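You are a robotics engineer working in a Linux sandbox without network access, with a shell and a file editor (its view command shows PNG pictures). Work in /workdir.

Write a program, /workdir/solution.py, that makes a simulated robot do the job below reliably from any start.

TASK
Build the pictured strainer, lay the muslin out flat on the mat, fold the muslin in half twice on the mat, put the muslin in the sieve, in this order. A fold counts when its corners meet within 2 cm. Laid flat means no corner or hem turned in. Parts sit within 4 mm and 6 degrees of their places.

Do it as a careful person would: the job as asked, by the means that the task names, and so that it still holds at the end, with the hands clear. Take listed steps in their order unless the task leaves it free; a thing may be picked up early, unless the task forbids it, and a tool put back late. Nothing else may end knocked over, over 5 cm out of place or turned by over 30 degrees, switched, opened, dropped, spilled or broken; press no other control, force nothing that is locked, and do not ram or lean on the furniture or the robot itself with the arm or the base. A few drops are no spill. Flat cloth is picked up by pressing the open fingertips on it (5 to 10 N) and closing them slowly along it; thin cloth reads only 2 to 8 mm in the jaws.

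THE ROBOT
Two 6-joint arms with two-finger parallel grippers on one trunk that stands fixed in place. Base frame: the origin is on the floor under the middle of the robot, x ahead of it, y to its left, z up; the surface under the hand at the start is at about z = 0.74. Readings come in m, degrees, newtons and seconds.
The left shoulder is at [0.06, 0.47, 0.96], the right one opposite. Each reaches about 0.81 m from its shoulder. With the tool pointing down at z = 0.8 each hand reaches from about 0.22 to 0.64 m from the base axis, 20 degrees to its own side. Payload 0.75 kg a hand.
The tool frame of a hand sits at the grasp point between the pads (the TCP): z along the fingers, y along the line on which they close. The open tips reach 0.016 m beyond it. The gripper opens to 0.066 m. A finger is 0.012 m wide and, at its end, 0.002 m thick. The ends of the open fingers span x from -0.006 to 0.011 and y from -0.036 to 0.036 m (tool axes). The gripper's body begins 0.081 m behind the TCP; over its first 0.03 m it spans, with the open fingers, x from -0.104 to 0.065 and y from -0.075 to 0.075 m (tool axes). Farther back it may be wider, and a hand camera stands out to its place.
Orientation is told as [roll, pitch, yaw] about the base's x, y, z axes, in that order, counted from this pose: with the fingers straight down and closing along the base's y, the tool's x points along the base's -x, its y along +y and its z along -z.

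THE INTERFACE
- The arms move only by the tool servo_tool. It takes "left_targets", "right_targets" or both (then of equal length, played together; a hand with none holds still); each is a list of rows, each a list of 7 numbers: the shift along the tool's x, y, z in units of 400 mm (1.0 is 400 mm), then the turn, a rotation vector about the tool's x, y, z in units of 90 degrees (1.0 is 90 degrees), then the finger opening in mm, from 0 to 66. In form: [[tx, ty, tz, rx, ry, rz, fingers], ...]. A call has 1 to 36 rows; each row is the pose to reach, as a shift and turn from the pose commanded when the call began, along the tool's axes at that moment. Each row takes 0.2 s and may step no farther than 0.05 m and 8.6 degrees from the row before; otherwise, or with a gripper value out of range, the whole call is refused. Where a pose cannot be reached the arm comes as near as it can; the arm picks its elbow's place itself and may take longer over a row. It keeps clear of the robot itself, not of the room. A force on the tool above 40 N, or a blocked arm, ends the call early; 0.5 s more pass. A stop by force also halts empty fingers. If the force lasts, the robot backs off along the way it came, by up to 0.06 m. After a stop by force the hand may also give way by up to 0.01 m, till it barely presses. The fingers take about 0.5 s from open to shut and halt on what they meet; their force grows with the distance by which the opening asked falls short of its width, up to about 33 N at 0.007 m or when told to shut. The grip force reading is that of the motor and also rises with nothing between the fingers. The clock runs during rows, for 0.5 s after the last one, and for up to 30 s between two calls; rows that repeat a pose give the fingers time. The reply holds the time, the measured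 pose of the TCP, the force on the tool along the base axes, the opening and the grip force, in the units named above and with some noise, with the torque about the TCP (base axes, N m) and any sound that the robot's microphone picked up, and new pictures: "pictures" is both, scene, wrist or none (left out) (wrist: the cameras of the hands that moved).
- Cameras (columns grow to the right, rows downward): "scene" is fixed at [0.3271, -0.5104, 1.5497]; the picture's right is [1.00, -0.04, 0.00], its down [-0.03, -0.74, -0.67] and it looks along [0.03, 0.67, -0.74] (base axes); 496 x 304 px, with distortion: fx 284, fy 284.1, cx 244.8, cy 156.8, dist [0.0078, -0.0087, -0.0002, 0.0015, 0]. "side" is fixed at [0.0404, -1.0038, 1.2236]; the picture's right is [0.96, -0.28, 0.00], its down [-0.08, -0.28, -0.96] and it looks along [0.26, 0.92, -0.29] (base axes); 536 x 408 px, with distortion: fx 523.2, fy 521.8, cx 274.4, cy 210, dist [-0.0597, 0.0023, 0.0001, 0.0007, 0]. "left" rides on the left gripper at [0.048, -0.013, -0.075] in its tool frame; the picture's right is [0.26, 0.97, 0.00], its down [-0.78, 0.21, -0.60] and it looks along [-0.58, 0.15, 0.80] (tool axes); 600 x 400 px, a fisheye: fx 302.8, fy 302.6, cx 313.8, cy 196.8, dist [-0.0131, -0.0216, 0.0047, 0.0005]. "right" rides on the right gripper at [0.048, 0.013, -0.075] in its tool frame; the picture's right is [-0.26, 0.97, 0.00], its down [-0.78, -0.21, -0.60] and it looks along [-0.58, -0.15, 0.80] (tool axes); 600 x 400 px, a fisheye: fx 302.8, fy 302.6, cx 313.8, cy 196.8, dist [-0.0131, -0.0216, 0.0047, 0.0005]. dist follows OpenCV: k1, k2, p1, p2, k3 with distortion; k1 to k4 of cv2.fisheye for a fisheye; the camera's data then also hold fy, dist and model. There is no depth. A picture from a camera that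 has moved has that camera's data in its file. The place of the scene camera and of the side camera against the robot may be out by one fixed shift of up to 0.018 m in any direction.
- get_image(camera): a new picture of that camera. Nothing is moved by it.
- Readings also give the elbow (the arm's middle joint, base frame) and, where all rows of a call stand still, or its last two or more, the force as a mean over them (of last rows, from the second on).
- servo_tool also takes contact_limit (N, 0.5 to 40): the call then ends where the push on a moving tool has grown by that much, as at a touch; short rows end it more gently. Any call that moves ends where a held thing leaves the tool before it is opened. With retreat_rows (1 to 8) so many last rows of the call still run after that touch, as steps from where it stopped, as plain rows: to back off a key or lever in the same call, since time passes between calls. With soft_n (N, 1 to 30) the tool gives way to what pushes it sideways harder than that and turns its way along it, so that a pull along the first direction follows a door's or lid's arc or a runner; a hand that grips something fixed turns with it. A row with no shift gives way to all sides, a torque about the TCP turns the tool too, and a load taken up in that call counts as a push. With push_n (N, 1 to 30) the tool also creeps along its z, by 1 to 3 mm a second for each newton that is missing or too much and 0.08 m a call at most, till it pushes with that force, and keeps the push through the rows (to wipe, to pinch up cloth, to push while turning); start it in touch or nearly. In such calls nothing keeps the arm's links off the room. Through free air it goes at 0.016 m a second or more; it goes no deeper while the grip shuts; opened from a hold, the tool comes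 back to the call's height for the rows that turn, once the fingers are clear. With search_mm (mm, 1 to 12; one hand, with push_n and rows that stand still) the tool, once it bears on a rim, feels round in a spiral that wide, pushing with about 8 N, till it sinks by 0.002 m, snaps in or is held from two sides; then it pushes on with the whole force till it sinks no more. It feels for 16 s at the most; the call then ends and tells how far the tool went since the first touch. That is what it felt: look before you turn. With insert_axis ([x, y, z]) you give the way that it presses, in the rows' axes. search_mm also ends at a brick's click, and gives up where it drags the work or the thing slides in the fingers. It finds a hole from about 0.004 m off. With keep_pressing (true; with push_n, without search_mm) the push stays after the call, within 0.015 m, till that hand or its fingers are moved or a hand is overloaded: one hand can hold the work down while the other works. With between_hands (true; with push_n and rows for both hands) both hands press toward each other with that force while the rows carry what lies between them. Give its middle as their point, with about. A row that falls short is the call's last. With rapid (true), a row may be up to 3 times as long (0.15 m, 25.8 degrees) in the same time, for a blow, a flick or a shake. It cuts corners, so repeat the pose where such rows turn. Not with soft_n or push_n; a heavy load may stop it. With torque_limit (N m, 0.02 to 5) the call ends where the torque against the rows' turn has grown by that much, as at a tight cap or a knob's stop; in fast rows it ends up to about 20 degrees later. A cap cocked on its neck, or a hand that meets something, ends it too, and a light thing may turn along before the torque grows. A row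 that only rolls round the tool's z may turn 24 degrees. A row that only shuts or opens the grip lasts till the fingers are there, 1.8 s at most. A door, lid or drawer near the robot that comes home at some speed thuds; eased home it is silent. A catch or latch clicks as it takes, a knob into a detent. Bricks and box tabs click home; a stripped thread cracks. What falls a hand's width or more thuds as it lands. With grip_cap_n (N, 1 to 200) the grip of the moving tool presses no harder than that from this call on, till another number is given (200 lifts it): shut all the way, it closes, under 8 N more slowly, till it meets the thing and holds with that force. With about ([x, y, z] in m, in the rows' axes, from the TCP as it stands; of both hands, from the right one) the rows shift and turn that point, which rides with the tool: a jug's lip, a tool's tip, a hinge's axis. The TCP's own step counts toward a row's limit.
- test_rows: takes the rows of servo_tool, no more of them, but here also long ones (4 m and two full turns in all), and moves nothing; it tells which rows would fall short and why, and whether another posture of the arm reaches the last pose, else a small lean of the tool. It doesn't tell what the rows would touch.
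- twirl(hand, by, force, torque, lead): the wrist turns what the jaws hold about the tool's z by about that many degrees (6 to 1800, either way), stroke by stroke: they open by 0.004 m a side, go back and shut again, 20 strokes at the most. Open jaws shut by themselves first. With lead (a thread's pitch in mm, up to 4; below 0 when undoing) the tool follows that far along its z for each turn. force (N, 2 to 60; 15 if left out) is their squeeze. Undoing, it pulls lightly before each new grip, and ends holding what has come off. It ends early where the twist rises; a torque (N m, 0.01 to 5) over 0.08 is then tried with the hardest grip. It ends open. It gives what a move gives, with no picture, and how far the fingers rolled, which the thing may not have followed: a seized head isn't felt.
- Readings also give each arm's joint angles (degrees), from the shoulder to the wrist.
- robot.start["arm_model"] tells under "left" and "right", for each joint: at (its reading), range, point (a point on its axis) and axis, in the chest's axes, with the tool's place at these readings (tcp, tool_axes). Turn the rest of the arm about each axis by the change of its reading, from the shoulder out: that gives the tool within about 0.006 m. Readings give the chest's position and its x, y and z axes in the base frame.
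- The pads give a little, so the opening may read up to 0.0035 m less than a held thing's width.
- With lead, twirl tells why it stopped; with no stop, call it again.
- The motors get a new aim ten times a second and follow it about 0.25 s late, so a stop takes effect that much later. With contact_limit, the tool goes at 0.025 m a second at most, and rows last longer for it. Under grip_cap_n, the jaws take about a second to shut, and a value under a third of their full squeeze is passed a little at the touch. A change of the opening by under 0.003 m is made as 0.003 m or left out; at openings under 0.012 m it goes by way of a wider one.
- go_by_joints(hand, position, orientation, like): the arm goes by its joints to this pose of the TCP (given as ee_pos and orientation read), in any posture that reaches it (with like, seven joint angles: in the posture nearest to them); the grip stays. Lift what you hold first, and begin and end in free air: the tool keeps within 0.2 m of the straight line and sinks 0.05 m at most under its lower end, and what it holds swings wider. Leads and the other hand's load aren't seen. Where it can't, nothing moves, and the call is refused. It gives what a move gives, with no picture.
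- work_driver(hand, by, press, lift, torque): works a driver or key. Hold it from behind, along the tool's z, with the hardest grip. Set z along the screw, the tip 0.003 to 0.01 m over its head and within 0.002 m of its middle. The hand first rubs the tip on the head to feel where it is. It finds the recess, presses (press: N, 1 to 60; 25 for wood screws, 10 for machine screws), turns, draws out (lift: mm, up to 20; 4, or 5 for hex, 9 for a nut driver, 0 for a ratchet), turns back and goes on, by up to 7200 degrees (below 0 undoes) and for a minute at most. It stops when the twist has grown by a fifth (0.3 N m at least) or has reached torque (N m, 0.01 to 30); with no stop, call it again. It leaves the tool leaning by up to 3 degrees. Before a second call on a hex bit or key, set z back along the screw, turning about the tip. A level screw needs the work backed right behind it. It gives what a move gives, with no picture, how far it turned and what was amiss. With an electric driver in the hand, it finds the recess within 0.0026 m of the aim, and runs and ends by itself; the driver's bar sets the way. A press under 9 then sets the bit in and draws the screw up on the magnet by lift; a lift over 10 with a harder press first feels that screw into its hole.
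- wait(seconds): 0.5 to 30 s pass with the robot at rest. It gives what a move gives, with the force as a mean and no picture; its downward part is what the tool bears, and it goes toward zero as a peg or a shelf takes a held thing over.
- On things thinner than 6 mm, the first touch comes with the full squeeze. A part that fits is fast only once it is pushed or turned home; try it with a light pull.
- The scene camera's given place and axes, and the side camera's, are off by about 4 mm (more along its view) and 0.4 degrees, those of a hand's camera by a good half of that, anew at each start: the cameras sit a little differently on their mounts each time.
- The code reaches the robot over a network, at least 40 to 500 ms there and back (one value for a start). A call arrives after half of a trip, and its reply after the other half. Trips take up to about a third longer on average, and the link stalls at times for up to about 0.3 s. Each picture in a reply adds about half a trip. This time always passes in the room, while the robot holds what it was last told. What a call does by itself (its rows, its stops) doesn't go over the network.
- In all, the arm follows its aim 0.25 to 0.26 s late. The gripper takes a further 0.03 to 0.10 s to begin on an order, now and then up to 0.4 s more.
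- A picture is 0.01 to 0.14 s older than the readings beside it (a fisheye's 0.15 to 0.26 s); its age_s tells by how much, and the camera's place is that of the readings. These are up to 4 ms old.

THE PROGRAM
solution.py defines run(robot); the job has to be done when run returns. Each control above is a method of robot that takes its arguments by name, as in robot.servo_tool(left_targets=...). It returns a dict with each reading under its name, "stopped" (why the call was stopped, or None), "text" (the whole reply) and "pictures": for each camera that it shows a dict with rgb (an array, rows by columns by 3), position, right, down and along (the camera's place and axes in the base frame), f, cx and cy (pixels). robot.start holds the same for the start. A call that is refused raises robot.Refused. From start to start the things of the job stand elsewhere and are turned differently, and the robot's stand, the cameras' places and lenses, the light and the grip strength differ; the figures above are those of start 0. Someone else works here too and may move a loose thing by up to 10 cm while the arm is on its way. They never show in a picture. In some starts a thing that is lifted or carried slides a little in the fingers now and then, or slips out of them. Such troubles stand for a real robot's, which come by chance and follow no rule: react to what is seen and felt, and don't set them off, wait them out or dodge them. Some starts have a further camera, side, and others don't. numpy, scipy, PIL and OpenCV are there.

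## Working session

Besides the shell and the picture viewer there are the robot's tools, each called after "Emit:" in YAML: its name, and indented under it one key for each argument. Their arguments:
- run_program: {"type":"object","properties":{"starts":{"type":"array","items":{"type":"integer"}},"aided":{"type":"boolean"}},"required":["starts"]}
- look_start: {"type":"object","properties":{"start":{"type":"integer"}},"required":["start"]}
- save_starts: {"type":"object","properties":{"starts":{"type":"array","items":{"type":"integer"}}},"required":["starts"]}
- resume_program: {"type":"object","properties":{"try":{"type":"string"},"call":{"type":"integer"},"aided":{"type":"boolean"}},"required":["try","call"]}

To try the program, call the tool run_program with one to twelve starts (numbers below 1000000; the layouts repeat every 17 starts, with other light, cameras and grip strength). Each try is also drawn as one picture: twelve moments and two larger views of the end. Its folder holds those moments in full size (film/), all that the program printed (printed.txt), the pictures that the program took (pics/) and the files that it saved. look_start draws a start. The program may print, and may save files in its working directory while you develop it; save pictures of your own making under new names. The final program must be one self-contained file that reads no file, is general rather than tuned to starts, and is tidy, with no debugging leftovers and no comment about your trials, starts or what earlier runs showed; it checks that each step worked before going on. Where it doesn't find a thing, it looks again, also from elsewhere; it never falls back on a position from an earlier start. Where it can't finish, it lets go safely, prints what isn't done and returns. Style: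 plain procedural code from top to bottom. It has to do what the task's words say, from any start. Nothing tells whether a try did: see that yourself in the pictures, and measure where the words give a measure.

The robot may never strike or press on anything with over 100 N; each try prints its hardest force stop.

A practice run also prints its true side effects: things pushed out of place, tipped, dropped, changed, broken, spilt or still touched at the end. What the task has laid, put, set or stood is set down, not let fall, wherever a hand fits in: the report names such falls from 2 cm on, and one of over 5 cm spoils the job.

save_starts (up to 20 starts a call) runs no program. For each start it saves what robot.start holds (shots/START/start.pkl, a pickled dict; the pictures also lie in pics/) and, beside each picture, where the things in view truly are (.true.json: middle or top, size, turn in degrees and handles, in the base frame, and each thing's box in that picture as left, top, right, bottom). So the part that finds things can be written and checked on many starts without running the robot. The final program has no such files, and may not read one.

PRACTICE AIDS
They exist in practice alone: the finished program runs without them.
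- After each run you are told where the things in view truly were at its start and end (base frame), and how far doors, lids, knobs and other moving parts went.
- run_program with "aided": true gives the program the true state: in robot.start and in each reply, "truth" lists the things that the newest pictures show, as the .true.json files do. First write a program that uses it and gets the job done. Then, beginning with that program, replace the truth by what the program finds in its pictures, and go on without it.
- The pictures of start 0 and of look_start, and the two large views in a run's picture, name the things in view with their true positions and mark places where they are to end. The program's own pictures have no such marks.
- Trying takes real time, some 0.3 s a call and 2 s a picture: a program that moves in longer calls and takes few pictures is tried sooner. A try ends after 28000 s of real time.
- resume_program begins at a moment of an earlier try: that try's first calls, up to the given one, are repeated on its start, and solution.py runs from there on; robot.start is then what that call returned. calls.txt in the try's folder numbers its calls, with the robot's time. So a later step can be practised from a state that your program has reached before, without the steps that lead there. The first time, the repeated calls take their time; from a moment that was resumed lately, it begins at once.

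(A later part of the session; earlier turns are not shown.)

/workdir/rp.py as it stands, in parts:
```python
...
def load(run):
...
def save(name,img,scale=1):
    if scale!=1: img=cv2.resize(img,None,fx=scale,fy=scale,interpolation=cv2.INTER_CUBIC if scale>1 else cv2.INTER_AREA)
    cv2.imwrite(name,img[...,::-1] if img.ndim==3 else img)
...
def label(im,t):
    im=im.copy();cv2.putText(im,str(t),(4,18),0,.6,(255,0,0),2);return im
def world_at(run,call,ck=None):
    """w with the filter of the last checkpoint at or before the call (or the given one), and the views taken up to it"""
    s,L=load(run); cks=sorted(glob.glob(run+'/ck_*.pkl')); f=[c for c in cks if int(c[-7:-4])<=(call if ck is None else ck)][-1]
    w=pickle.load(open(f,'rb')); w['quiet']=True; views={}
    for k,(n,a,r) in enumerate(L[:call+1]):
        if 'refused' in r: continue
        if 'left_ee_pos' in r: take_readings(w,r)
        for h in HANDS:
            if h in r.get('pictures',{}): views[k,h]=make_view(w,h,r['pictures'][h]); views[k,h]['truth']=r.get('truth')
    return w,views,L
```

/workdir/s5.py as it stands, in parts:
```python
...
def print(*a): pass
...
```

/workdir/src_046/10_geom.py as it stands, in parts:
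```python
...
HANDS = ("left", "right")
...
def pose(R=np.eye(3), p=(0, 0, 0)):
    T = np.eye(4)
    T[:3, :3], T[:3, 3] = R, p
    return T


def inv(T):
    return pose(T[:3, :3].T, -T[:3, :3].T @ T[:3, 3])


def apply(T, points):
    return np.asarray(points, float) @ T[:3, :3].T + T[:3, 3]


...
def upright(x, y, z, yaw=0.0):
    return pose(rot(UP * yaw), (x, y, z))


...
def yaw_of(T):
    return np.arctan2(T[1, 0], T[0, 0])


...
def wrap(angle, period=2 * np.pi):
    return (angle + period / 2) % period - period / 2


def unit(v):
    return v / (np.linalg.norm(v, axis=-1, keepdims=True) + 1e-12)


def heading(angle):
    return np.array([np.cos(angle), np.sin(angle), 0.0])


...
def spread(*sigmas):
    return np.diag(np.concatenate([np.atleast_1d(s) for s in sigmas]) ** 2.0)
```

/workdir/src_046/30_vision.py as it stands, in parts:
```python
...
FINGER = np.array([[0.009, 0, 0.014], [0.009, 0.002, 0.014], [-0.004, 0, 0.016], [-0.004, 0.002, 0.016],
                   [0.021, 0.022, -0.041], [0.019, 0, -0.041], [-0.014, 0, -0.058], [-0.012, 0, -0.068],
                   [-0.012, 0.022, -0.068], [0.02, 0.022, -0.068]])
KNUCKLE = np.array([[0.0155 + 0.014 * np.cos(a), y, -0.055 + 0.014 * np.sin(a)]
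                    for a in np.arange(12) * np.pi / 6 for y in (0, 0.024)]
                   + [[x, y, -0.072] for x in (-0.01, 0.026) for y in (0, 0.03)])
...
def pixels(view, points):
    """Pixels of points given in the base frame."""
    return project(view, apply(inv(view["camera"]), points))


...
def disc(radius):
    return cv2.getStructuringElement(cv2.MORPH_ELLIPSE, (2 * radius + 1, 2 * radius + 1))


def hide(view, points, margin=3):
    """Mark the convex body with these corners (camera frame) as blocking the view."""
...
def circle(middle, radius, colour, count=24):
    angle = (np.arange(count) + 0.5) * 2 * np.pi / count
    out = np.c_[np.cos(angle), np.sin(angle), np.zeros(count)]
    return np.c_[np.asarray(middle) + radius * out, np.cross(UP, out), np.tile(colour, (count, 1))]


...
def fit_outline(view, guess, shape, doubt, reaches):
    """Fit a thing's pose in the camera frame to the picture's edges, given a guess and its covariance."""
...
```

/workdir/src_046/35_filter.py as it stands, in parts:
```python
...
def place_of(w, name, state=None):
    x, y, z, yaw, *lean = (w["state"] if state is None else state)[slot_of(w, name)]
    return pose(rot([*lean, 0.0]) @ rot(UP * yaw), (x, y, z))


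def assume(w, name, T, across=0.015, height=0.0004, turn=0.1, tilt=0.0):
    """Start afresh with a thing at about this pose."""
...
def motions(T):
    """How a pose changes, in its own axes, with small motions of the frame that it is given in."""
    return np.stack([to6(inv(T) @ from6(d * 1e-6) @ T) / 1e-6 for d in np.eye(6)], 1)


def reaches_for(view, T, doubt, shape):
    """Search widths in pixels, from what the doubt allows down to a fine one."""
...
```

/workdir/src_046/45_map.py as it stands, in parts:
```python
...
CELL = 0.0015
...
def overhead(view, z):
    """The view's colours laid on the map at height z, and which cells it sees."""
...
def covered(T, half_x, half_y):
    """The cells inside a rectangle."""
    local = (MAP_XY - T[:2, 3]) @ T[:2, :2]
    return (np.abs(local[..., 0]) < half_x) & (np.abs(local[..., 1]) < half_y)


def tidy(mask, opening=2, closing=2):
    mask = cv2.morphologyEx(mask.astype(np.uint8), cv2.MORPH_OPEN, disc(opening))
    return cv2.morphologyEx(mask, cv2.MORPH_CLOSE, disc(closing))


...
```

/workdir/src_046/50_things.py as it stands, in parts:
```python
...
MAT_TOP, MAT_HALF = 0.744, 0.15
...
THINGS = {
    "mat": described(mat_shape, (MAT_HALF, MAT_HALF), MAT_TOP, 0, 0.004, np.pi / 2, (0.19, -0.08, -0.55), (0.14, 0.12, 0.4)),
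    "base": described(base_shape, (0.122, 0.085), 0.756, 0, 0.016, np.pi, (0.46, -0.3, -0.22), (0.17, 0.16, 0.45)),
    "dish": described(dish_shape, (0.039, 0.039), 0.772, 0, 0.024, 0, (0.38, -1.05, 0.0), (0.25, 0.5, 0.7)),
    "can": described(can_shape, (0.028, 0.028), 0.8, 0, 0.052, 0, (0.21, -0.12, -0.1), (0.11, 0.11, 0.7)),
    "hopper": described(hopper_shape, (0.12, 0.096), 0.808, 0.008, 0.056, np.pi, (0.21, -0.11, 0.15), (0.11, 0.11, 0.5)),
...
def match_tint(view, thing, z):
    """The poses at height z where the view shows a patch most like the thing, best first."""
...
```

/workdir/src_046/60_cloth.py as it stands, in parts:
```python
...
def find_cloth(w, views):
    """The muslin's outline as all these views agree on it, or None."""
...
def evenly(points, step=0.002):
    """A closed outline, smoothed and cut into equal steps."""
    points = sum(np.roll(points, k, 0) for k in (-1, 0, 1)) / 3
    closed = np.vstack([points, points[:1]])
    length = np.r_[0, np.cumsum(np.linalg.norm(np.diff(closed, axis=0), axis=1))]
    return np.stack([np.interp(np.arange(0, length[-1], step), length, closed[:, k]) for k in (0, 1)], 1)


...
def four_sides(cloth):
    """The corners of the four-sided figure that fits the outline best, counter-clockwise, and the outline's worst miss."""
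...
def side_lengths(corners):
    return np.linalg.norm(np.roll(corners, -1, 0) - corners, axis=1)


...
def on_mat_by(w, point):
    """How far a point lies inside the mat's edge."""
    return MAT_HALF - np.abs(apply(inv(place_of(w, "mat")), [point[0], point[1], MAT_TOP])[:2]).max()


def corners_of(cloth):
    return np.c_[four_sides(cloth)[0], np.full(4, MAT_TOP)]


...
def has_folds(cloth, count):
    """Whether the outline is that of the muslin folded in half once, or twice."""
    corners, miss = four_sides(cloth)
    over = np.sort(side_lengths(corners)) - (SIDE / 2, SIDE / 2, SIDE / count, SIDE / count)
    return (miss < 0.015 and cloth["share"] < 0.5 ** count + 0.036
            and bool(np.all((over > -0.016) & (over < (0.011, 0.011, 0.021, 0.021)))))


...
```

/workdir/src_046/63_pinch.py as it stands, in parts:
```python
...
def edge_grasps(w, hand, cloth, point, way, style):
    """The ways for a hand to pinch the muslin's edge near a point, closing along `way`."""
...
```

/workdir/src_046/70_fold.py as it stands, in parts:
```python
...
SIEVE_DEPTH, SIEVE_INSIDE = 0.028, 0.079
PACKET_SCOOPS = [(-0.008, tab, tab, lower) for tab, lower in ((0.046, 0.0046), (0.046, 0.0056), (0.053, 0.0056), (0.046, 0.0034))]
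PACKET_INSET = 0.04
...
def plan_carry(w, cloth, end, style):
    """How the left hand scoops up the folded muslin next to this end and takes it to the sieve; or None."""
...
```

View /workdir/runs/046_start119/film.png

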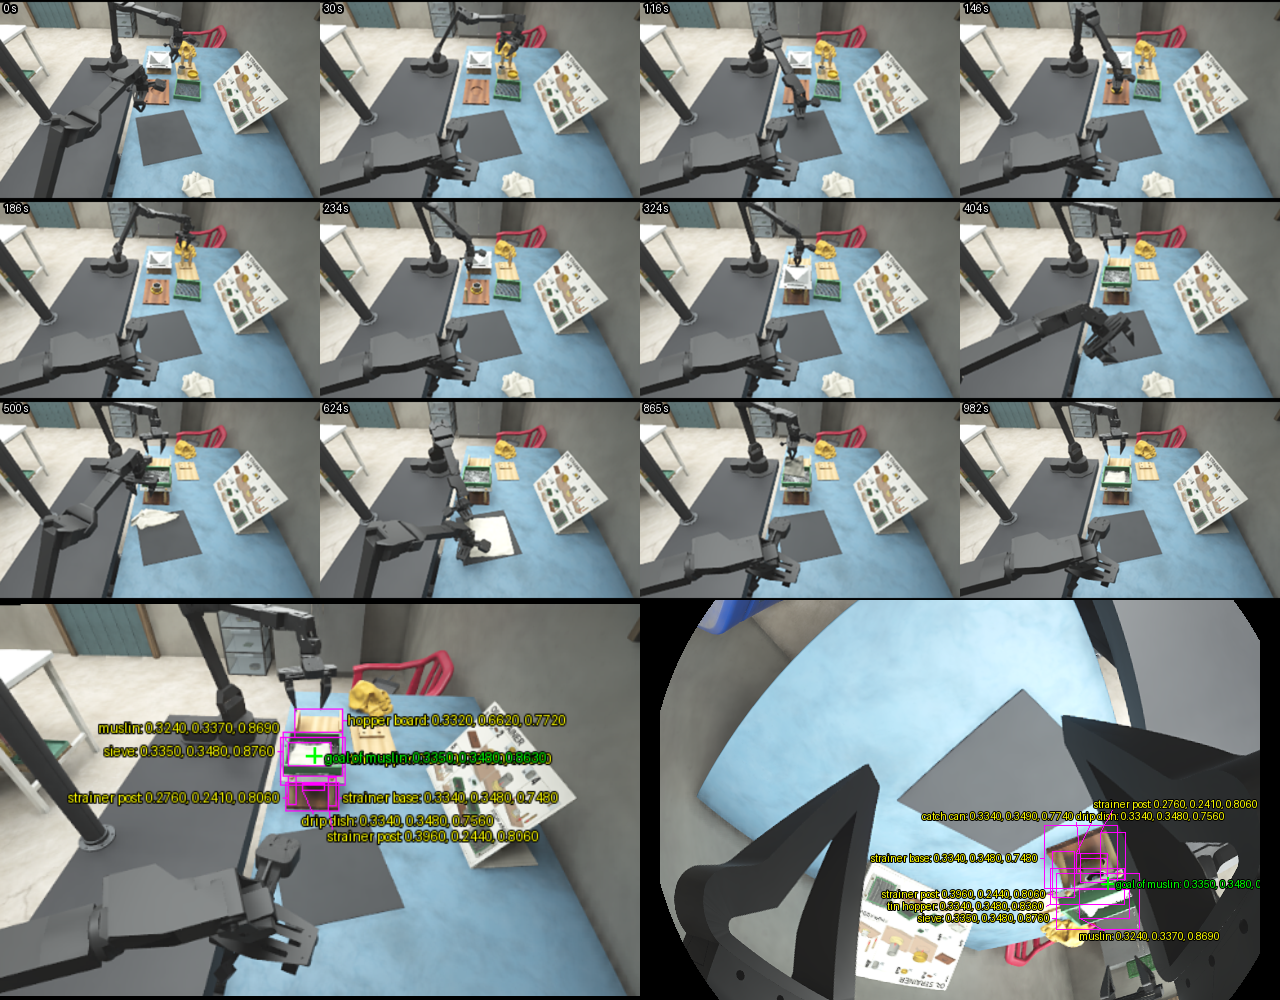

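```bash
cd /workdir && cat > v9.py <<'E'
import glob,cv2,numpy as np,re,sys,json
def grid(ims,cols):
    h=max(i.shape[0] for i in ims);w=max(i.shape[1] for i in ims)
    M=np.zeros((h*((len(ims)+cols-1)//cols),w*cols,3),np.uint8)
    for k,i in enumerate(ims): M[k//cols*h:k//cols*h+i.shape[0],k%cols*w:k%cols*w+i.shape[1]]=i
    return M
for s in (111,114,113,119):
    d=f'runs/046_start{s}'
    calls=[l.split() for l in open(d+'/calls.txt')]
    ts=[int(m) for m in re.findall(r'after (\d+) s: fold it in half again',open(d+'/printed.txt').read())]
    for t in ts:
        k=[i for i,c in enumerate(calls) if c[0].isdigit() and float(c[1])>=t-.6][0]
        print(s,t,' '.join(f"{c[0]}:{float(c[1])-t:.0f}{'G' if c[3]=='get_image' else ''}" for c in calls[k:k+48]))
print(sorted(glob.glob('runs/046_start119/pics/*'))[-30:])
print(open(sorted(glob.glob('runs/046_start119/pics/*.json'))[-1]).read())
E
python3 v9.py
```

```text
111 1426 466:0 467:4 468:10 469:12 470:16 471:22 472:25 473:25 474:30 475:32 476:40 477:41 478:42 479:44 480:50 481:57 482:60 483:60 484:63 485:65 486:69 487:70 488:72 489:74 490:76 491:82 492:83 493:85 494:87 495:94 496:99 497:102 498:102 499:107 500:109 501:113 502:114 503:116 504:122 505:124 506:126 507:128 508:133 509:140 510:142 511:143 512:146 513:148
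111 2029 655:-0 656:3 657:10 658:12 659:16 660:21 661:23 662:24 663:32 664:34 665:42 666:42 667:45 668:47 669:51 670:58 671:61 672:61 673:64 674:66 675:70 676:72 677:74 678:75 679:80 680:82 681:84 682:86 683:92 684:100 685:102 686:103 687:106 688:108 689:112 690:114 691:115 692:121 693:122 694:125 695:127 696:133 697:138 698:141 699:142 700:144 701:146 702:148
111 2480 809:0 810:4 811:10 812:14
114 817 290:0 291:4 292:10 293:15 294:20 295:22 296:23 297:26 298:28 299:31 300:31G 301:34 302:35 303:38 304:40 305:42 306:47 307:49 308:51 309:53 310:55 311:60 312:64 313:67 314:68 315:70 316:72 317:77 318:82 319:84 320:86 321:88 322:89 323:97 324:99 325:103 326:107 327:110 328:112 329:112 330:117 331:119 332:127 333:128 334:131 335:133 336:137 337:144
114 1627 568:-0 569:3 570:10 571:14 572:20 573:22 574:24 575:25 576:27 577:30 578:32 579:32G 580:35 581:37 582:40 583:41 584:44 585:48 586:50 587:52 588:55 589:57 590:61 591:66 592:68 593:70 594:72 595:74 596:78 597:83 598:85 599:87 600:89 601:91 602:95 603:100 604:105 605:111 606:113 607:114 608:118 609:120 610:128 611:129 612:131 613:133 614:139 615:148
113 1222 402:0 403:4 404:10 405:14 406:19 407:22 408:22 409:25 410:27 411:30 412:30G 413:33 414:37 415:42 416:43 417:46 418:48 419:51 420:53 421:55 422:57 423:59 424:61 425:67 426:72 427:76 428:82 429:86 430:90 431:97 432:101 433:105 434:110 435:114 436:118 437:124 438:129 439:132 440:139 441:144 442:147 443:152
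119 826 283:0 284:6 285:12 286:16 287:22 288:24 289:25 290:28 291:29 292:32 293:32G 294:36 295:40 296:44 297:46 298:49 299:51 300:54 301:55 302:57 303:59 304:61 305:63 306:70 307:74 308:78 309:84 310:88 311:92 312:99 313:103 314:107 315:113 316:117 317:121 318:129 319:133 320:137 321:144 322:148 323:152 324:156
['runs/046_start119/pics/363_right.json', 'runs/046_start119/pics/363_right.png', 'runs/046_start119/pics/364_left.json', 'runs/046_start119/pics/364_left.png', 'runs/046_start119/pics/364_right.json', 'runs/046_start119/pics/364_right.png', 'runs/046_start119/pics/365_left.json', 'runs/046_start119/pics/365_left.png', 'runs/046_start119/pics/365_right.json', 'runs/046_start119/pics/365_right.png', 'runs/046_start119/pics/366_left.json', 'runs/046_start119/pics/366_left.png', 'runs/046_start119/pics/366_right.json', 'runs/046_start119/pics/366_right.png', 'runs/046_start119/pics/367_left.json', 'runs/046_start119/pics/367_left.png', 'runs/046_start119/pics/367_right.json', 'runs/046_start119/pics/367_right.png', 'runs/046_start119/pics/369_left.json', 'runs/046_start119/pics/369_left.png', 'runs/046_start119/pics/369_right.json', 'runs/046_start119/pics/369_right.png', 'runs/046_start119/pics/370_left.json', 'runs/046_start119/pics/370_left.png', 'runs/046_start119/pics/370_right.json', 'runs/046_start119/pics/370_right.png', 'runs/046_start119/pics/371_left.json', 'runs/046_start119/pics/371_left.png', 'runs/046_start119/pics/371_right.json', 'runs/046_start119/pics/371_right.png']
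{"position": [0.3477, -0.081, 1.1133], "right": [0.3362, 0.9241, 0.1814], "down": [0.848, -0.3809, 0.3686], "along": [0.4097, 0.0298, -0.9117], "f": 302.8, "cx": 313.8, "cy": 196.8, "fy": 302.6, "dist": [-0.0131, -0.0216, 0.0047, 0.0005], "model": "fisheye", "age_s": 0.235}
```

```bash
cd /workdir && for s in 111 114 113 119; do echo $s; ls runs/046_start$s/pics/*_left.png | sed 's/.*\///; s/_left.png//' | tr '\n' ' '; echo; grep -c get_image runs/046_start$s/calls.txt; done
```

```text
111
000 005 006 008 009 011 013 014 016 018 020 022 024 033 039 041 050 051 056 057 063 064 065 066 071 072 080 081 084 085 086 088 089 091 092 093 095 096 097 099 105 107 116 117 124 125 133 137 147 148 152 153 161 162 166 168 178 179 184 185 193 194 196 200 201 207 208 210 211 218 236 250 271 287 306 320 326 344 357 364 377 384 399 406 425 438 451 457 462 474 480 485 486 495 501 506 511 516 518 519 530 546 559 573 579 592 599 611 617 630 636 648 649 655 660 665 671 677 682 683 692 697 702 707 712 713 714 726 740 753 769 787 793 806 807 812 823 828 834 839 840 849 855 860 865 870 871 
9
114
000 005 006 008 010 012 014 015 026 033 035 043 044 051 052 059 060 061 066 068 076 077 082 084 095 096 101 102 110 112 118 119 127 128 132 134 145 146 151 152 160 161 162 163 169 183 203 221 234 251 265 266 273 280 288 296 304 305 315 320 326 333 339 340 349 354 360 367 373 374 387 405 423 443 458 466 487 494 515 522 542 549 563 570 577 585 592 593 602 607 614 620 625 630 631 640 646 652 658 664 665 677 694 714 734 750 764 770 785 793 809 816 831 849 861 885 
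10
113
000 005 006 008 009 011 013 014 024 030 031 039 040 047 048 057 058 065 066 077 078 083 085 092 093 098 099 109 110 114 116 124 125 129 131 142 143 149 150 156 158 159 160 169 182 197 217 235 258 272 287 301 307 308 321 338 353 369 376 390 403 410 415 420 426 432 433 441 446 452 457 458 466 479 480 481 482 483 484 485 486 487 488 489 490 492 493 494 495 496 497 498 
8
119
000 005 006 008 009 011 013 014 016 018 020 022 032 037 039 046 047 055 056 063 064 069 071 079 080 085 086 094 095 101 103 113 114 119 120 128 129 133 134 142 143 148 149 159 160 161 162 170 183 207 208 210 225 240 255 271 272 279 285 291 298 299 307 313 318 323 329 330 338 351 352 353 354 355 356 358 359 360 361 362 363 364 365 366 367 369 370 371 
8
```

```bash
cd /workdir && cat > v10.py <<'E'
import cv2,numpy as np
from v9 import grid
ims=[]
for s,ks in ((119,(329,330,338,351)),(113,(457,458,466,479)),(114,(339,340,349,354)),(114,(625,630,631,640)),(111,(518,519,530,714)),(111,(712,713,870,871))):
    for k in ks:
        im=cv2.imread(f'runs/046_start{s}/pics/{k:03d}_left.png'); im=cv2.resize(im,(420,280),interpolation=cv2.INTER_AREA); cv2.putText(im,f'{s} {k}',(4,18),0,.6,(0,0,255),2); ims.append(im)
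cv2.imwrite('sv.png',grid(ims,4))
E
python3 v10.py >/dev/null
```

```text
(no output)
```

View /workdir/sv.png

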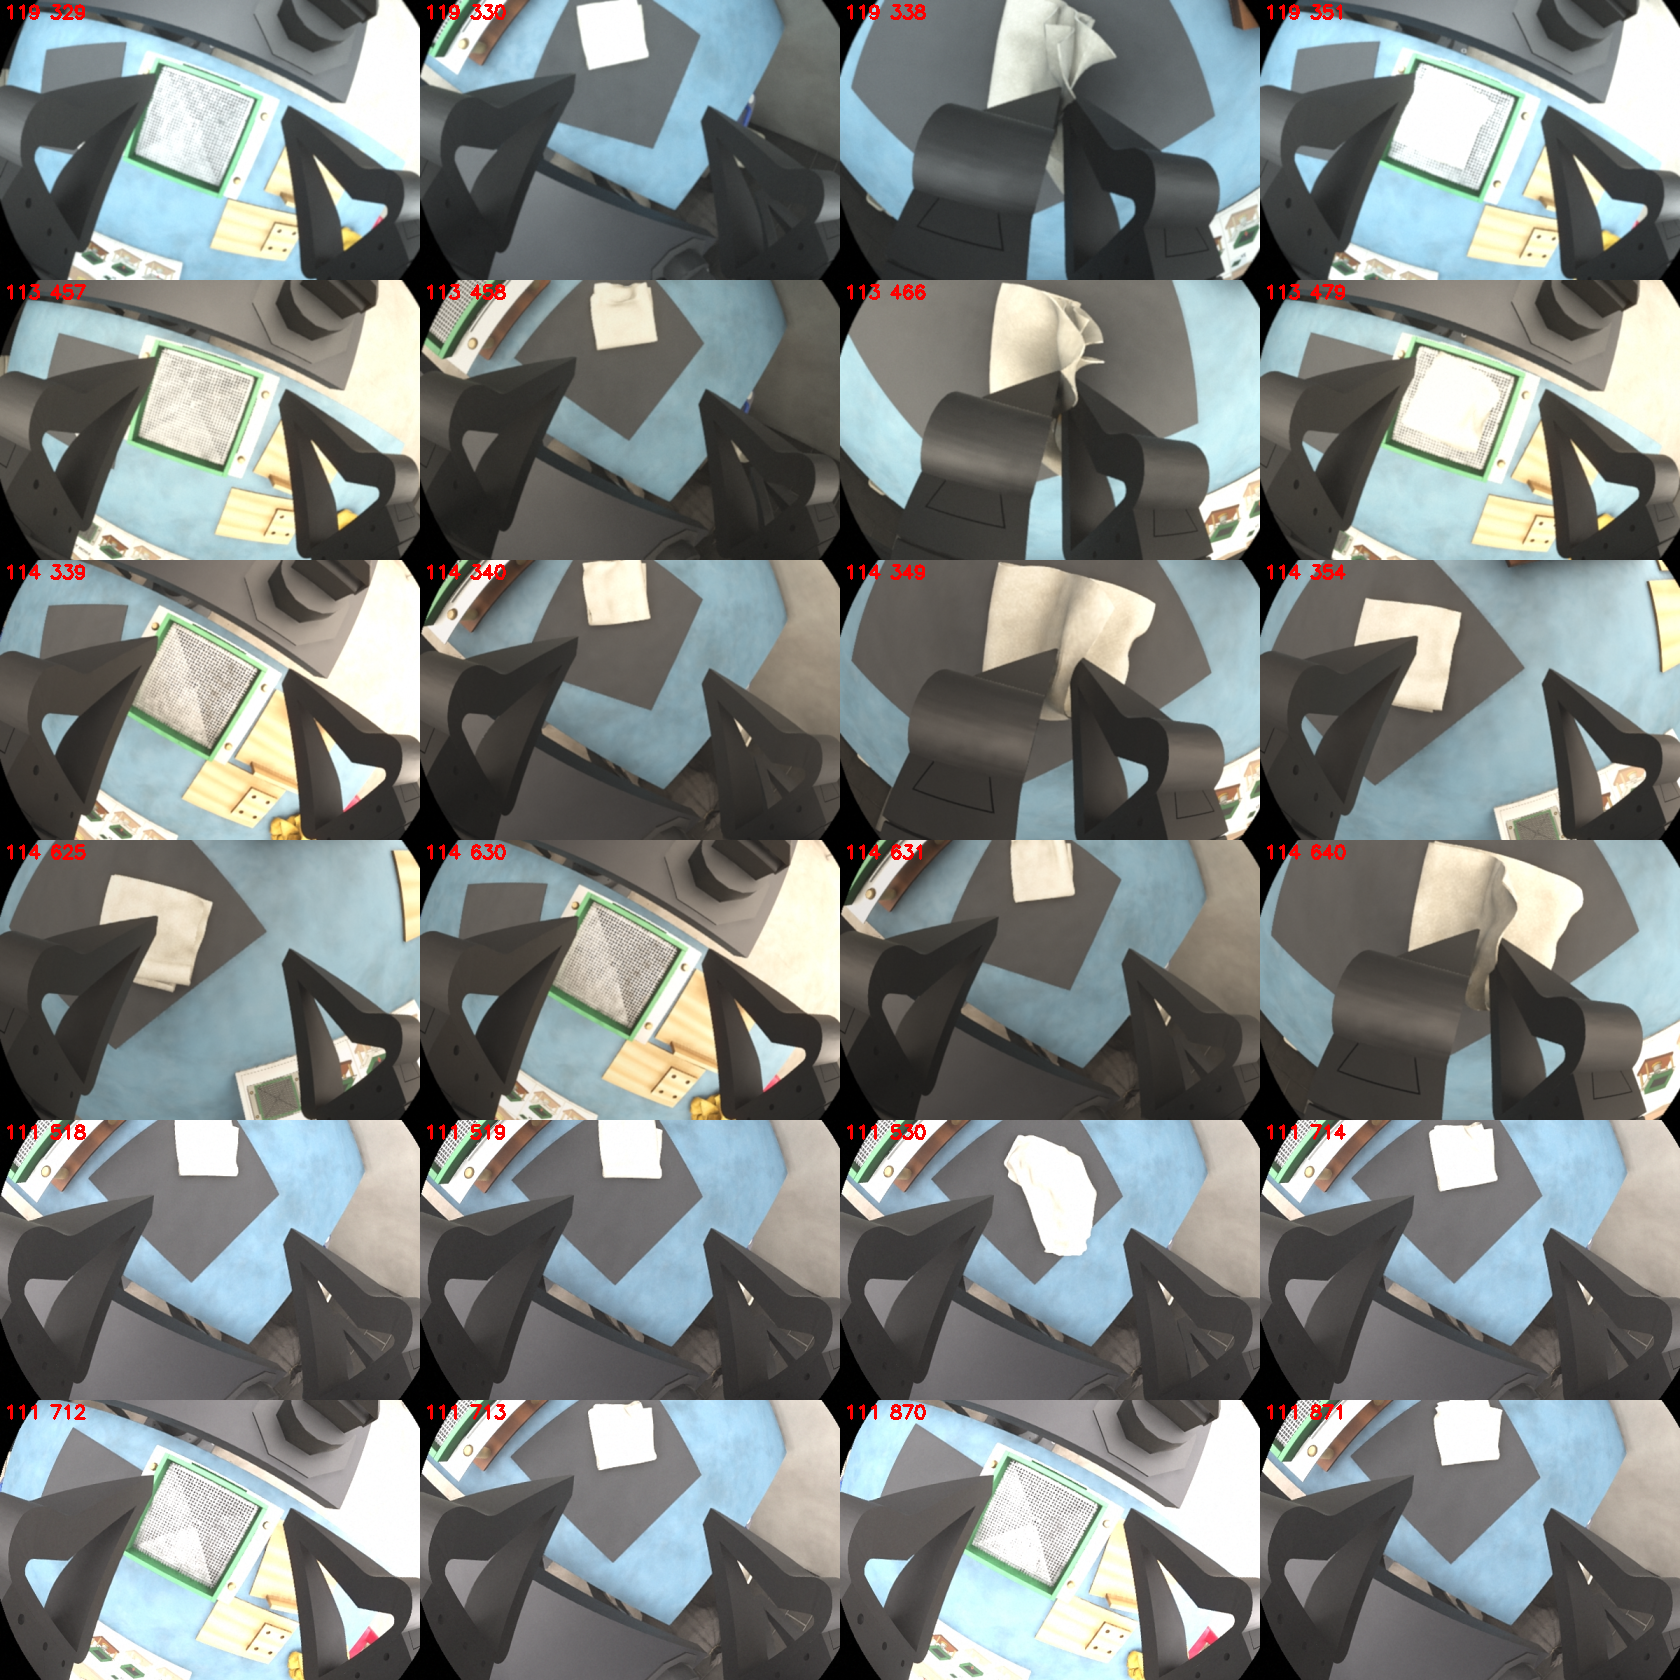

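```bash
cd /workdir && sed -n 1,75p src/30_vision.py; grep -n "def observe" -A32 src/35_filter.py; grep -n "def camera_pose" -A8 src/*.py; grep -n "def without_surroundings" -A16 src/*.py; grep -n "def overhead" -A10 src/*.py; ls runs/043_start77/ck_* runs/044_start94/ck_* | tail -30 | tr '\n' ' '
```

```text
# ---------------------------------------------------------------- cameras

FINGER = np.array([[0.009, 0, 0.014], [0.009, 0.002, 0.014], [-0.004, 0, 0.016], [-0.004, 0.002, 0.016],
                   [0.021, 0.022, -0.041], [0.019, 0, -0.041], [-0.014, 0, -0.058], [-0.012, 0, -0.068],
                   [-0.012, 0.022, -0.068], [0.02, 0.022, -0.068]])
KNUCKLE = np.array([[0.0155 + 0.014 * np.cos(a), y, -0.055 + 0.014 * np.sin(a)]
                    for a in np.arange(12) * np.pi / 6 for y in (0, 0.024)]
                   + [[x, y, -0.072] for x in (-0.01, 0.026) for y in (0, 0.03)])


def project(view, points):
    """Pixels of points given in the frame of a fisheye camera."""
    radius = np.hypot(points[..., 0], points[..., 1]) + 1e-12
    angle, k = np.minimum(np.arctan2(radius, points[..., 2]), 1.5), view["dist"]
    square = angle * angle
    scale = angle * (1 + square * (k[0] + square * (k[1] + square * (k[2] + square * k[3])))) / radius
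    return np.stack([view["f"] * scale * points[..., 0] + view["cx"],
                     view["fy"] * scale * points[..., 1] + view["cy"]], -1)


def pixels(view, points):
    """Pixels of points given in the base frame."""
    return project(view, apply(inv(view["camera"]), points))


def sample(image, uv, how=cv2.INTER_LINEAR):
    uv = uv.astype(np.float32)
    return cv2.remap(image, uv[..., 0], uv[..., 1], how)


def disc(radius):
    return cv2.getStructuringElement(cv2.MORPH_ELLIPSE, (2 * radius + 1, 2 * radius + 1))


def hide(view, points, margin=3):
    """Mark the convex body with these corners (camera frame) as blocking the view."""
    i, j = np.triu_indices(len(points), 1)
    dense = np.vstack([points[i] + (points[j] - points[i]) * share for share in np.linspace(0, 1, 7)])
    dense = dense[dense[:, 2] > 0.1 * np.linalg.norm(dense, axis=1)]
    if len(dense) > 2:
        blocked = np.zeros_like(view["free"])
        cv2.fillConvexPoly(blocked, cv2.convexHull(project(view, dense).astype(np.int32)), 1)
        view["free"][cv2.dilate(blocked, disc(margin)) > 0] = 0


def mount(w, hand, state=None):
    """The pose of a hand's camera in its tool frame."""
    return w[hand]["mount"] @ from6(arm_errors(w, hand, state)[1])


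def camera_pose(w, view, state=None):
    return tool(w, view["hand"], view["q"], state) @ mount(w, view["hand"], state)


def make_view(w, hand, picture):
    """A hand camera's picture with its pose and the mask of what the fingers leave free."""
    view = dict(picture, hand=hand, q=w[hand]["q"], opening=w[hand]["opening"])
    view["smooth"] = cv2.GaussianBlur(picture["rgb"].astype(np.float32), (0, 0), 0.7)
    rows, columns = np.indices(picture["rgb"].shape[:2])
    view["free"] = (np.hypot(columns - view["cx"], rows - view["cy"]) < view["f"]).astype(np.uint8)
    other = HANDS[1 - HANDS.index(hand)]
    view["camera"], view["other arm"] = camera_pose(w, view), arm_balls(w, other, tool(w, other))
    for side in (-1, 1):
        for body in (FINGER, KNUCKLE):
            hide(view, apply(inv(mount(w, hand)), (body + [0, view["opening"] / 2, 0]) * [1, side, 1]), 5)
    return view


def look(w, hand):
    return make_view(w, hand, w["robot"].get_image(camera=hand)["pictures"][hand])


# ---------------------------------------------------------------- outlines
# An outline is an array of rows: a point, the tangent there (counter-clockwise round the thing,
96:def observe(w, view, name, shape, seen_at=None, share=0.62, hits=25):
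97-    """Fit a thing where it is expected in the view, or roughly seen, and learn from it; give the fit if it was there."""
98-    guess, J, scatter = linearise(w, view, name, w["state"])
99-    doubt = J @ w["doubt"] @ J.T + scatter
100-    guess = guess if seen_at is None else inv(view["camera"]) @ seen_at
101-    fit = fit_outline(view, guess, shape, doubt, reaches_for(view, guess, doubt, shape))
102-    good = fit["share"] >= share and fit["hits"] >= hits and absorb(w, view, name, fit)
103-    w["last_fit"] = fit  # DEV
104-    if not w.get("quiet"): print("observe", name, view["hand"], good, fit["hits"], round(fit["share"], 2), round(fit.get("surprise", -1), 1), w["state"][slot_of(w, name)])  # DEV
105-    return fit if good else None
src/30_vision.py:52:def camera_pose(w, view, state=None):
src/30_vision.py-53-    return tool(w, view["hand"], view["q"], state) @ mount(w, view["hand"], state)
src/30_vision.py-54-
src/30_vision.py-55-
src/30_vision.py-56-def make_view(w, hand, picture):
src/30_vision.py-57-    """A hand camera's picture with its pose and the mask of what the fingers leave free."""
src/30_vision.py-58-    view = dict(picture, hand=hand, q=w[hand]["q"], opening=w[hand]["opening"])
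src/30_vision.py-59-    view["smooth"] = cv2.GaussianBlur(picture["rgb"].astype(np.float32), (0, 0), 0.7)
src/30_vision.py-60-    rows, columns = np.indices(picture["rgb"].shape[:2])
src/45_map.py:41:def without_surroundings(w, view, above=TABLE, spared=None):
src/45_map.py-42-    """A copy of the view with the other arm masked, and what stands higher than `above`."""
src/45_map.py-43-    view = dict(view, free=view["free"].copy(), camera=camera_pose(w, view))
src/45_map.py-44-    to_camera = inv(view["camera"])
src/45_map.py-45-    for *middle, radius in view["other arm"]:
src/45_map.py-46-        hide(view, apply(to_camera, middle + 1.4 * radius * np.vstack([np.eye(3), -np.eye(3)])))
src/45_map.py-47-    for name, (top, half_x, half_y) in w["blocks"].items():
src/45_map.py-48-        if name != spared and top[2, 3] > above:
src/45_map.py-49-            corners = [[x, y, z] for x in (-half_x, half_x) for y in (-half_y, half_y) for z in (0, above - top[2, 3])]
src/45_map.py-50-            hide(view, apply(to_camera @ top, corners))
src/45_map.py-51-    return view
src/45_map.py:11:def overhead(view, z):
src/45_map.py-12-    """The view's colours laid on the map at height z, and which cells it sees."""
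src/45_map.py-13-    coarse = MAP_START + CELL * (np.stack(np.indices(-(-np.array(MAP_XY.shape[:2]) // 4)), -1) * 4 + 1.5)
src/45_map.py-14-    local = apply(inv(view["camera"]), np.dstack([coarse, np.full(coarse.shape[:2], z)]))
src/45_map.py-15-    uv = cv2.resize(project(view, local), None, fx=4, fy=4)[:MAP_XY.shape[0], :MAP_XY.shape[1]]
src/45_map.py-16-    near = np.linalg.norm(MAP_XY - view["camera"][:2, 3], axis=2) < 2.0 * (view["camera"][2, 3] - z)
src/45_map.py-17-    return sample(view["smooth"], uv), (sample(view["free"], uv, cv2.INTER_NEAREST) > 0) & near
src/45_map.py-18-
src/45_map.py-19-
src/45_map.py-20-def covered(T, half_x, half_y):
src/45_map.py-21-    """The cells inside a rectangle."""
runs/043_start77/ck_173.pkl runs/043_start77/ck_184.pkl runs/043_start77/ck_196.pkl runs/043_start77/ck_210.pkl runs/043_start77/ck_222.pkl runs/043_start77/ck_224.pkl runs/043_start77/ck_241.pkl runs/043_start77/ck_253.pkl runs/043_start77/ck_266.pkl runs/043_start77/ck_279.pkl runs/043_start77/ck_321.pkl runs/043_start77/ck_351.pkl runs/044_start94/ck_011.pkl runs/044_start94/ck_022.pkl runs/044_start94/ck_037.pkl runs/044_start94/ck_049.pkl runs/044_start94/ck_067.pkl runs/044_start94/ck_073.pkl runs/044_start94/ck_091.pkl runs/044_start94/ck_097.pkl runs/044_start94/ck_109.pkl runs/044_start94/ck_139.pkl runs/044_start94/ck_151.pkl 
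```

```bash
cd /workdir && cat > p111.py <<'E'
from rp import *
import pickle,glob
for run in ('runs/043_start77','runs/044_start94'):
    w=pickle.load(open(sorted(glob.glob(run+'/ck_*.pkl'))[-1],'rb')); w['quiet']=True
    if 'sieve' not in w['slots']: continue
    print(run, place_of(w,'mat')[:3,3], np.degrees(yaw_of(place_of(w,'mat'))), place_of(w,'sieve')[:3,3], list(w['blocks']))
    m=place_of(w,'mat')[:3,3]; off=m-np.array([0.421,0.064,0.744])
    for mid,ang in (((0.474,0.108),88),((0.474,0.108),95),((0.474,0.108),80),((0.48,0.115),88)):
        c=np.array([np.r_[mid,0]+off+0.088*heading(np.radians(ang)+k*np.pi/2) for k in range(4)])[:,:2]
        pts=np.vstack([np.linspace(c[k],c[(k+1)%4],60,endpoint=False) for k in range(4)])
        cloth={'outline':evenly(pts),'share':.27,'cut':pts[:0],'middle':np.r_[c.mean(0),MAT_TOP]}
        end={'corner':np.r_[c[0],MAT_TOP]}
        cs=corners_of(cloth); loose,*nb,_=sorted(cs,key=lambda x:np.linalg.norm(x-end['corner']))
        st=PACKET_SCOOPS[0]
        print(mid,ang,'on mat',[round(on_mat_by(w,x),3) for x in cs],[[ (g['style'][0],round(g['cost'],2)) for g in edge_grasps(w,'left',cloth,loose+PACKET_INSET*a,i,st)] for a,i in itertools.permutations(unit(nb-loose))], plan_carry(w,cloth,end,st) is not None)
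E
timeout 100 python3 p111.py
```

```text
runs/043_start77 [0.4238 0.0563 0.7432] 82.68393862009398 [0.3358 0.3666 0.892 ] ['base', 'stand', 'hopper', 'sieve']
carry (-0.008, 0.046, 0.046, 0.0046) [-0.7 -0.7  0. ] 0.0 [ -3.   4. -47.] [  0.  -0. -91.]
(0.474, 0.108) 88 on mat [np.float64(0.108), np.float64(0.095), np.float64(0.015), np.float64(0.012)] [[(-0.008, np.float64(0.9)), (-0.008, np.float64(0.0))], [(-0.008, np.float64(0.29)), (-0.008, np.float64(0.2))]] True
carry (-0.008, 0.046, 0.046, 0.0046) [-0.6 -0.8  0. ] 0.0 [ -4.   3. -40.] [ 0. -0. -1.]
(0.474, 0.108) 95 on mat [np.float64(0.111), np.float64(0.084), np.float64(0.017), np.float64(0.014)] [[(-0.008, np.float64(0.0))], [(-0.008, np.float64(0.25)), (-0.008, np.float64(0.24))]] True
carry (-0.008, 0.046, 0.046, 0.0046) [-0.8 -0.6  0. ] 0.01 [ -3.   4. -55.] [  0.  -0. -91.]
(0.474, 0.108) 80 on mat [np.float64(0.095), np.float64(0.107), np.float64(0.015), np.float64(0.012)] [[(-0.008, np.float64(0.35)), (-0.008, np.float64(0.16))], [(-0.008, np.float64(0.82)), (-0.008, np.float64(0.01))]] True
carry (-0.008, 0.046, 0.046, 0.0046) [-0.7 -0.7  0. ] 0.0 [ -3.   4. -47.] [  0.  -0. -91.]
(0.48, 0.115) 88 on mat [np.float64(0.1), np.float64(0.09), np.float64(0.01), np.float64(0.004)] [[(-0.008, np.float64(0.3)), (-0.008, np.float64(0.2))], [(-0.008, np.float64(0.89)), (-0.008, np.float64(0.0))]] True
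```

```bash
cd /workdir && cat > m111.py <<'E'
import rp
from rp import *
import pickle,glob,json
w=pickle.load(open('runs/043_start77/ck_351.pkl','rb')); w['quiet']=True
_cp=rp.camera_pose
rp.camera_pose=lambda w,view,state=None: view['camera']
def raw_view(s,k,hand):
    f=f'runs/046_start{s}/pics/{k:03d}_{hand}'
    p=json.load(open(f+'.json')); p['rgb']=cv2.imread(f+'.png')[...,::-1].copy()
    v=dict(p,hand=hand,opening=.066); v['smooth']=cv2.GaussianBlur(p['rgb'].astype(np.float32),(0,0),.7)
    r,c=np.indices(p['rgb'].shape[:2]); v['free']=(np.hypot(c-v['cx'],r-v['cy'])<v['f']).astype(np.uint8); v['other arm']=[]
    R=np.c_[p['right'],p['down'],p['along']]; u,_,vt=np.linalg.svd(R); v['camera']=pose(u@vt,p['position'])
    for side in (-1,1):
        for body in (FINGER,KNUCKLE): hide(v,apply(inv(w[hand]['mount']),(body+[0,.033,0])*[1,side,1]),7)
    return v
def refit(v,T,shape,rough=None):
    g=inv(v['camera'])@(T if rough is None else rough)
    for sd,ad in ((.012,2.5),(.004,1)):
        doubt=motions(g)@spread([sd]*3,np.radians([ad]*3))@motions(g).T if False else spread([sd]*3,np.radians([ad]*3))
        fit=fit_outline(v,g,shape,doubt,reaches_for(v,g,doubt,shape)); g=fit['pose']
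    v['camera']=T@inv(g); return fit
def by_tint(v,name,T):
    th=THINGS[name]; m=match_tint(v,th,T[2,3])
    rough=upright(*m[0][:3,3],yaw_of(T)+wrap(yaw_of(m[0])-yaw_of(T),th['period'])) if m else None
    return refit(v,T,th['shape'],rough)
if __name__=='__main__':
  ims=[]
  for s,mat,ks in ((111,(0.421,0.064,-98),(518,519,713,871)),(114,(0.438,0.057,-70),(340,360,367,373,374,631,646,652,658,664,665))):
    T=upright(mat[0],mat[1],MAT_TOP,np.radians(mat[2])); assume(w,'mat',T); w['blocks']={}; w['cloth_limit']=.25
    for k in ks:
        vs=[]
        for hand in HANDS:
            try: v=raw_view(s,k,hand)
            except FileNotFoundError: continue
            f=by_tint(v,'mat',T); vs.append(v)
        if len(vs)<2: continue
        c=find_cloth(w,vs)
        if c is None: print(s,k,None); continue
        cs,miss=four_sides(c)
        print(s,k,'share %.3f miss %.1f'%(c['share'],miss*1e3),(np.sort(side_lengths(cs))*1e3).round(),len(c['cut']),has_folds(c,2),round(f['share'],2),flush=True)
        for v in vs[1:]:
            im=v['rgb'].copy()
            for u in pixels(v,np.c_[c['outline'],np.full(len(c['outline']),.745)]): cv2.circle(im,tuple(int(round(x)) for x in u),0,(255,0,0),-1)
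            x,y=pixels(v,c['middle']).astype(int); im=np.pad(im,((100,100),(100,100),(0,0)))[y+20:y+180,x+20:x+180]
            ims.append(label(cv2.resize(im,None,fx=2,fy=2,interpolation=cv2.INTER_CUBIC),f'{s} {k}'))
  save('m111.png',grid(ims,5))
E
timeout 100 python3 m111.py
```

```text
111 518 share 0.288 miss 9.6 [119. 128. 130. 145.] 0 False 1.0
111 519 share 0.286 miss 10.2 [118. 128. 129. 145.] 0 False 1.0
111 713 share 0.267 miss 17.7 [109. 118. 130. 145.] 0 False 1.0
111 871 share 0.284 miss 15.8 [122. 127. 131. 137.] 0 False 0.99
114 340 share 0.269 miss 10.7 [117. 124. 125. 136.] 0 True 1.0
114 373 share 0.272 miss 4.4 [116. 120. 126. 143.] 0 False 0.99
114 374 share 0.272 miss 4.9 [116. 120. 125. 143.] 0 False 0.99
114 631 share 0.266 miss 11.4 [117. 120. 127. 134.] 0 True 0.98
114 665 share 0.277 miss 9.2 [117. 118. 128. 152.] 0 False 0.97
```

View /workdir/m111.png

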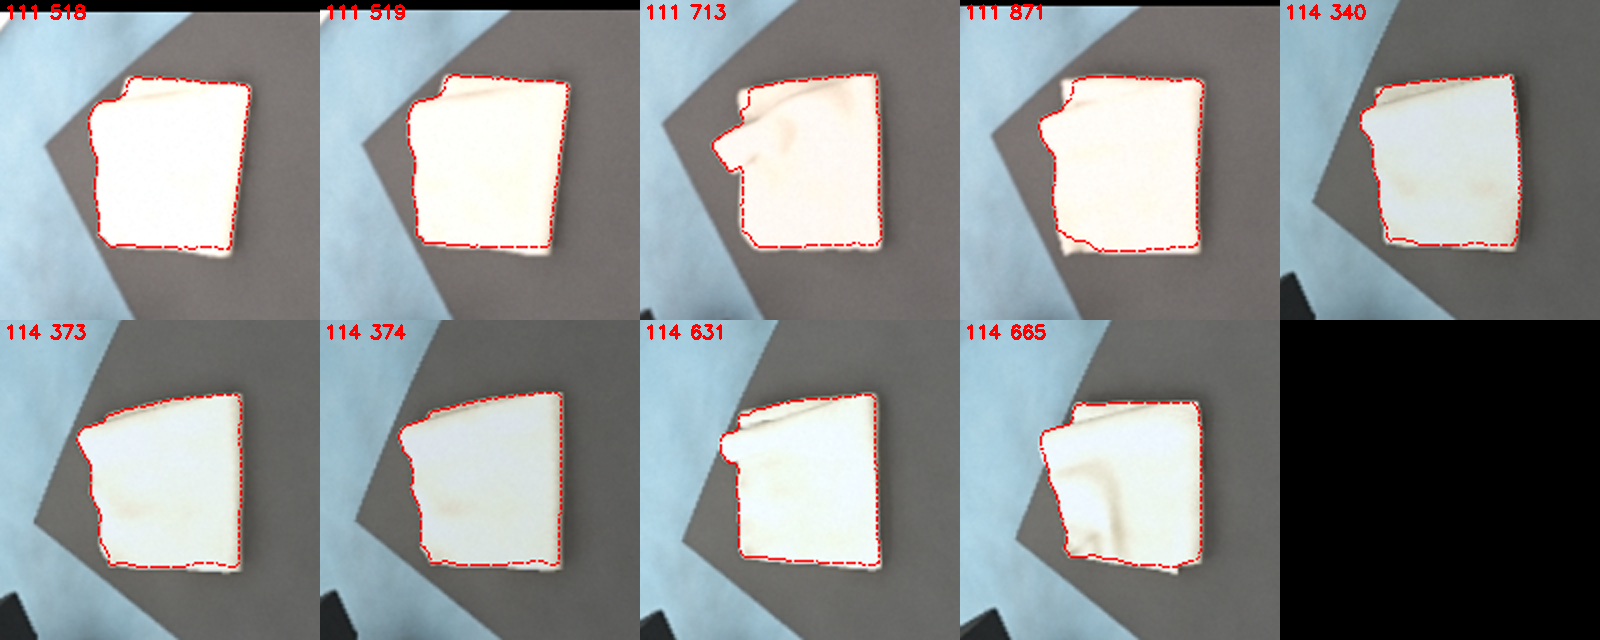

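```bash
cd /workdir && cat > s9.py <<'E'
from m111 import *
import rp
S={112:(.317,.354,-96),113:(.316,.343,-87),115:(.317,.343,-92),116:(.327,.362,-87),117:(.298,.374,-90),118:(.33,.392,-84),119:(.335,.348,-88),120:(.338,.352,-86),122:(.323,.378,-101),111:(.334,.371,-91),114:(.32,.392,-89)}
def judge(view,sieve,r):
    colour, seen = overhead(view, sieve[2, 3] - SIEVE_DEPTH + 0.008)
    floor = seen & covered(sieve, SIEVE_INSIDE, SIEVE_INSIDE)
    red=cv2.morphologyEx(np.ascontiguousarray(colour[...,0]),cv2.MORPH_OPEN,disc(r)) if r else colour[...,0]
    mesh, white = np.percentile(red[floor], [12, 97])
    least = max(0.4 * mesh + 0.6 * white, 1.2 * mesh) if not r else max(0.4 * mesh + 0.6 * white, min(1.2*mesh,248))
    cloth = (tidy(red > least, 4, 0) > 0) & floor
    colour, seen = overhead(view, sieve[2, 3])
    rim = seen & covered(sieve, 0.0855, 0.0855) & ~covered(sieve, 0.0815, 0.0815)
    on_rim = (colour[..., 0] > least) & (colour[..., 0] > 0.88 * colour[..., 1]) & rim
    return '%.2f/%.3f (%3.0f %3.0f)'%(cloth.sum() / floor.sum(), on_rim.sum() / max(rim.sum(), 1),mesh,white)
for s,(x,y,a) in S.items():
    ks=sorted(int(f[-12:-9]) for f in glob.glob(f'runs/046_start{s}/pics/*_left.png'))
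    if s==113: pick=(457,479)
    elif s==119: pick=(329,351)
    elif s==111: pick=(712,870)
    elif s==114: pick=(339,630)
    else: pick=(ks[-4],ks[-1])
    T=upright(x,y,.893,np.radians(a))
    for k in pick:
        v=raw_view(s,k,'left')
        try: f=by_tint(v,'sieve',T)
        except Exception as e: print(s,k,'x',e); continue
        print(s,k,'fit %.2f'%f['share'],*[f'| r{r} '+judge(v,T,r) for r in (0,2,3)],flush=True)
print(CELL)
E
timeout 120 python3 s9.py
```

```text
112 292 fit 0.00 | r0 0.04/0.000 ( 63 111) | r2 0.04/0.000 ( 63 111) | r3 0.04/0.000 ( 63 111)
112 320 fit 0.64 | r0 0.63/0.000 (118 254) | r2 0.63/0.000 (114 254) | r3 0.63/0.000 (110 253)
113 457 fit 0.97 | r0 0.00/0.000 (213 253) | r2 0.00/0.000 (205 246) | r3 0.01/0.000 (203 244)
113 479 fit 1.00 | r0 0.00/0.000 (224 255) | r2 0.62/0.000 (212 255) | r3 0.62/0.000 (210 254)
115 337 fit 1.00 | r0 0.00/0.000 (151 176) | r2 0.00/0.000 (112 116) | r3 0.00/0.000 (112 116)
115 365 fit 0.69 | r0 0.69/0.000 ( 94 226) | r2 0.70/0.000 ( 91 224) | r3 0.70/0.000 ( 88 224)
Traceback (most recent call last):
  File "/workdir/s9.py", line 27, in <module>
    print(s,k,'fit %.2f'%f['share'],*[f'| r{r} '+judge(v,T,r) for r in (0,2,3)],flush=True)
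                                                 ~~~~~^^^^^^^
  File "/workdir/s9.py", line 8, in judge
    mesh, white = np.percentile(red[floor], [12, 97])
                  ~~~~~~~~~~~~~^^^^^^^^^^^^^^^^^^^^^^
    return _quantile_unchecked(
        a, q, axis, out, overwrite_input, method, keepdims, weights)
    return _ureduce(a,
                    func=_quantile_ureduce_func,
    ...<5 lines>...
                    overwrite_input=overwrite_input,
                    method=method)
    r = func(a, **kwargs)
    result = _quantile(arr,
                       quantiles=q,
    ...<2 lines>...
                       out=out,
                       weights=wgt)
    slices_having_nans = np.isnan(arr[-1, ...])
                                  ~~~^^^^^^^^^
IndexError: index -1 is out of bounds for axis 0 with size 0
```

```bash
cd /workdir && python3 - <<'E'
import cv2,glob,numpy as np
fs=sorted(glob.glob('runs/046_start121/pics/*_left.png'))
print([f[-12:-9] for f in fs])
fs=fs[-24:-12]
ims=[]
for f in fs:
    im=cv2.resize(cv2.imread(f),(390,260),interpolation=cv2.INTER_AREA); cv2.putText(im,f[-12:-9],(4,18),0,.6,(0,0,255),2); ims.append(im)
cv2.imwrite('p121.png',np.vstack([np.hstack(ims[i:i+4]) for i in (0,4,8)]))
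E
sed -n 48,78p runs/046_start121/calls.txt | tr '\n' ';'
```

```text
['000', '005', '006', '008', '009', '011', '013', '014', '024', '030', '031', '042', '043', '048', '050', '061', '062', '067', '069', '077', '086', '096', '097', '098', '100', '101', '102', '104', '105', '107', '108', '109', '111', '112', '113', '115', '116', '117', '119']
48 160.2 s servo_tool;49 162.5 s servo_tool;50 168.5 s servo_tool;51 172.2 s servo_tool;52 174.4 s servo_tool;53 176.3 s servo_tool;54 178.2 s servo_tool;55 180.0 s servo_tool;56 181.8 s servo_tool;57 184.3 s servo_tool;58 186.1 s servo_tool;59 188.6 s servo_tool;60 190.4 s servo_tool;61 192.2 s servo_tool;62 194.2 s servo_tool;63 196.0 s servo_tool;64 198.7 s servo_tool;65 200.6 s servo_tool;66 202.8 s servo_tool;67 204.7 s servo_tool;68 206.5 s servo_tool;69 208.4 s servo_tool;70 210.8 s servo_tool;71 213.0 s servo_tool;72 214.5 s servo_tool;73 216.9 s servo_tool;74 217.2 s get_image;75 220.3 s servo_tool;76 224.4 s servo_tool;77 227.1 s servo_tool;78 231.3 s servo_tool;
```

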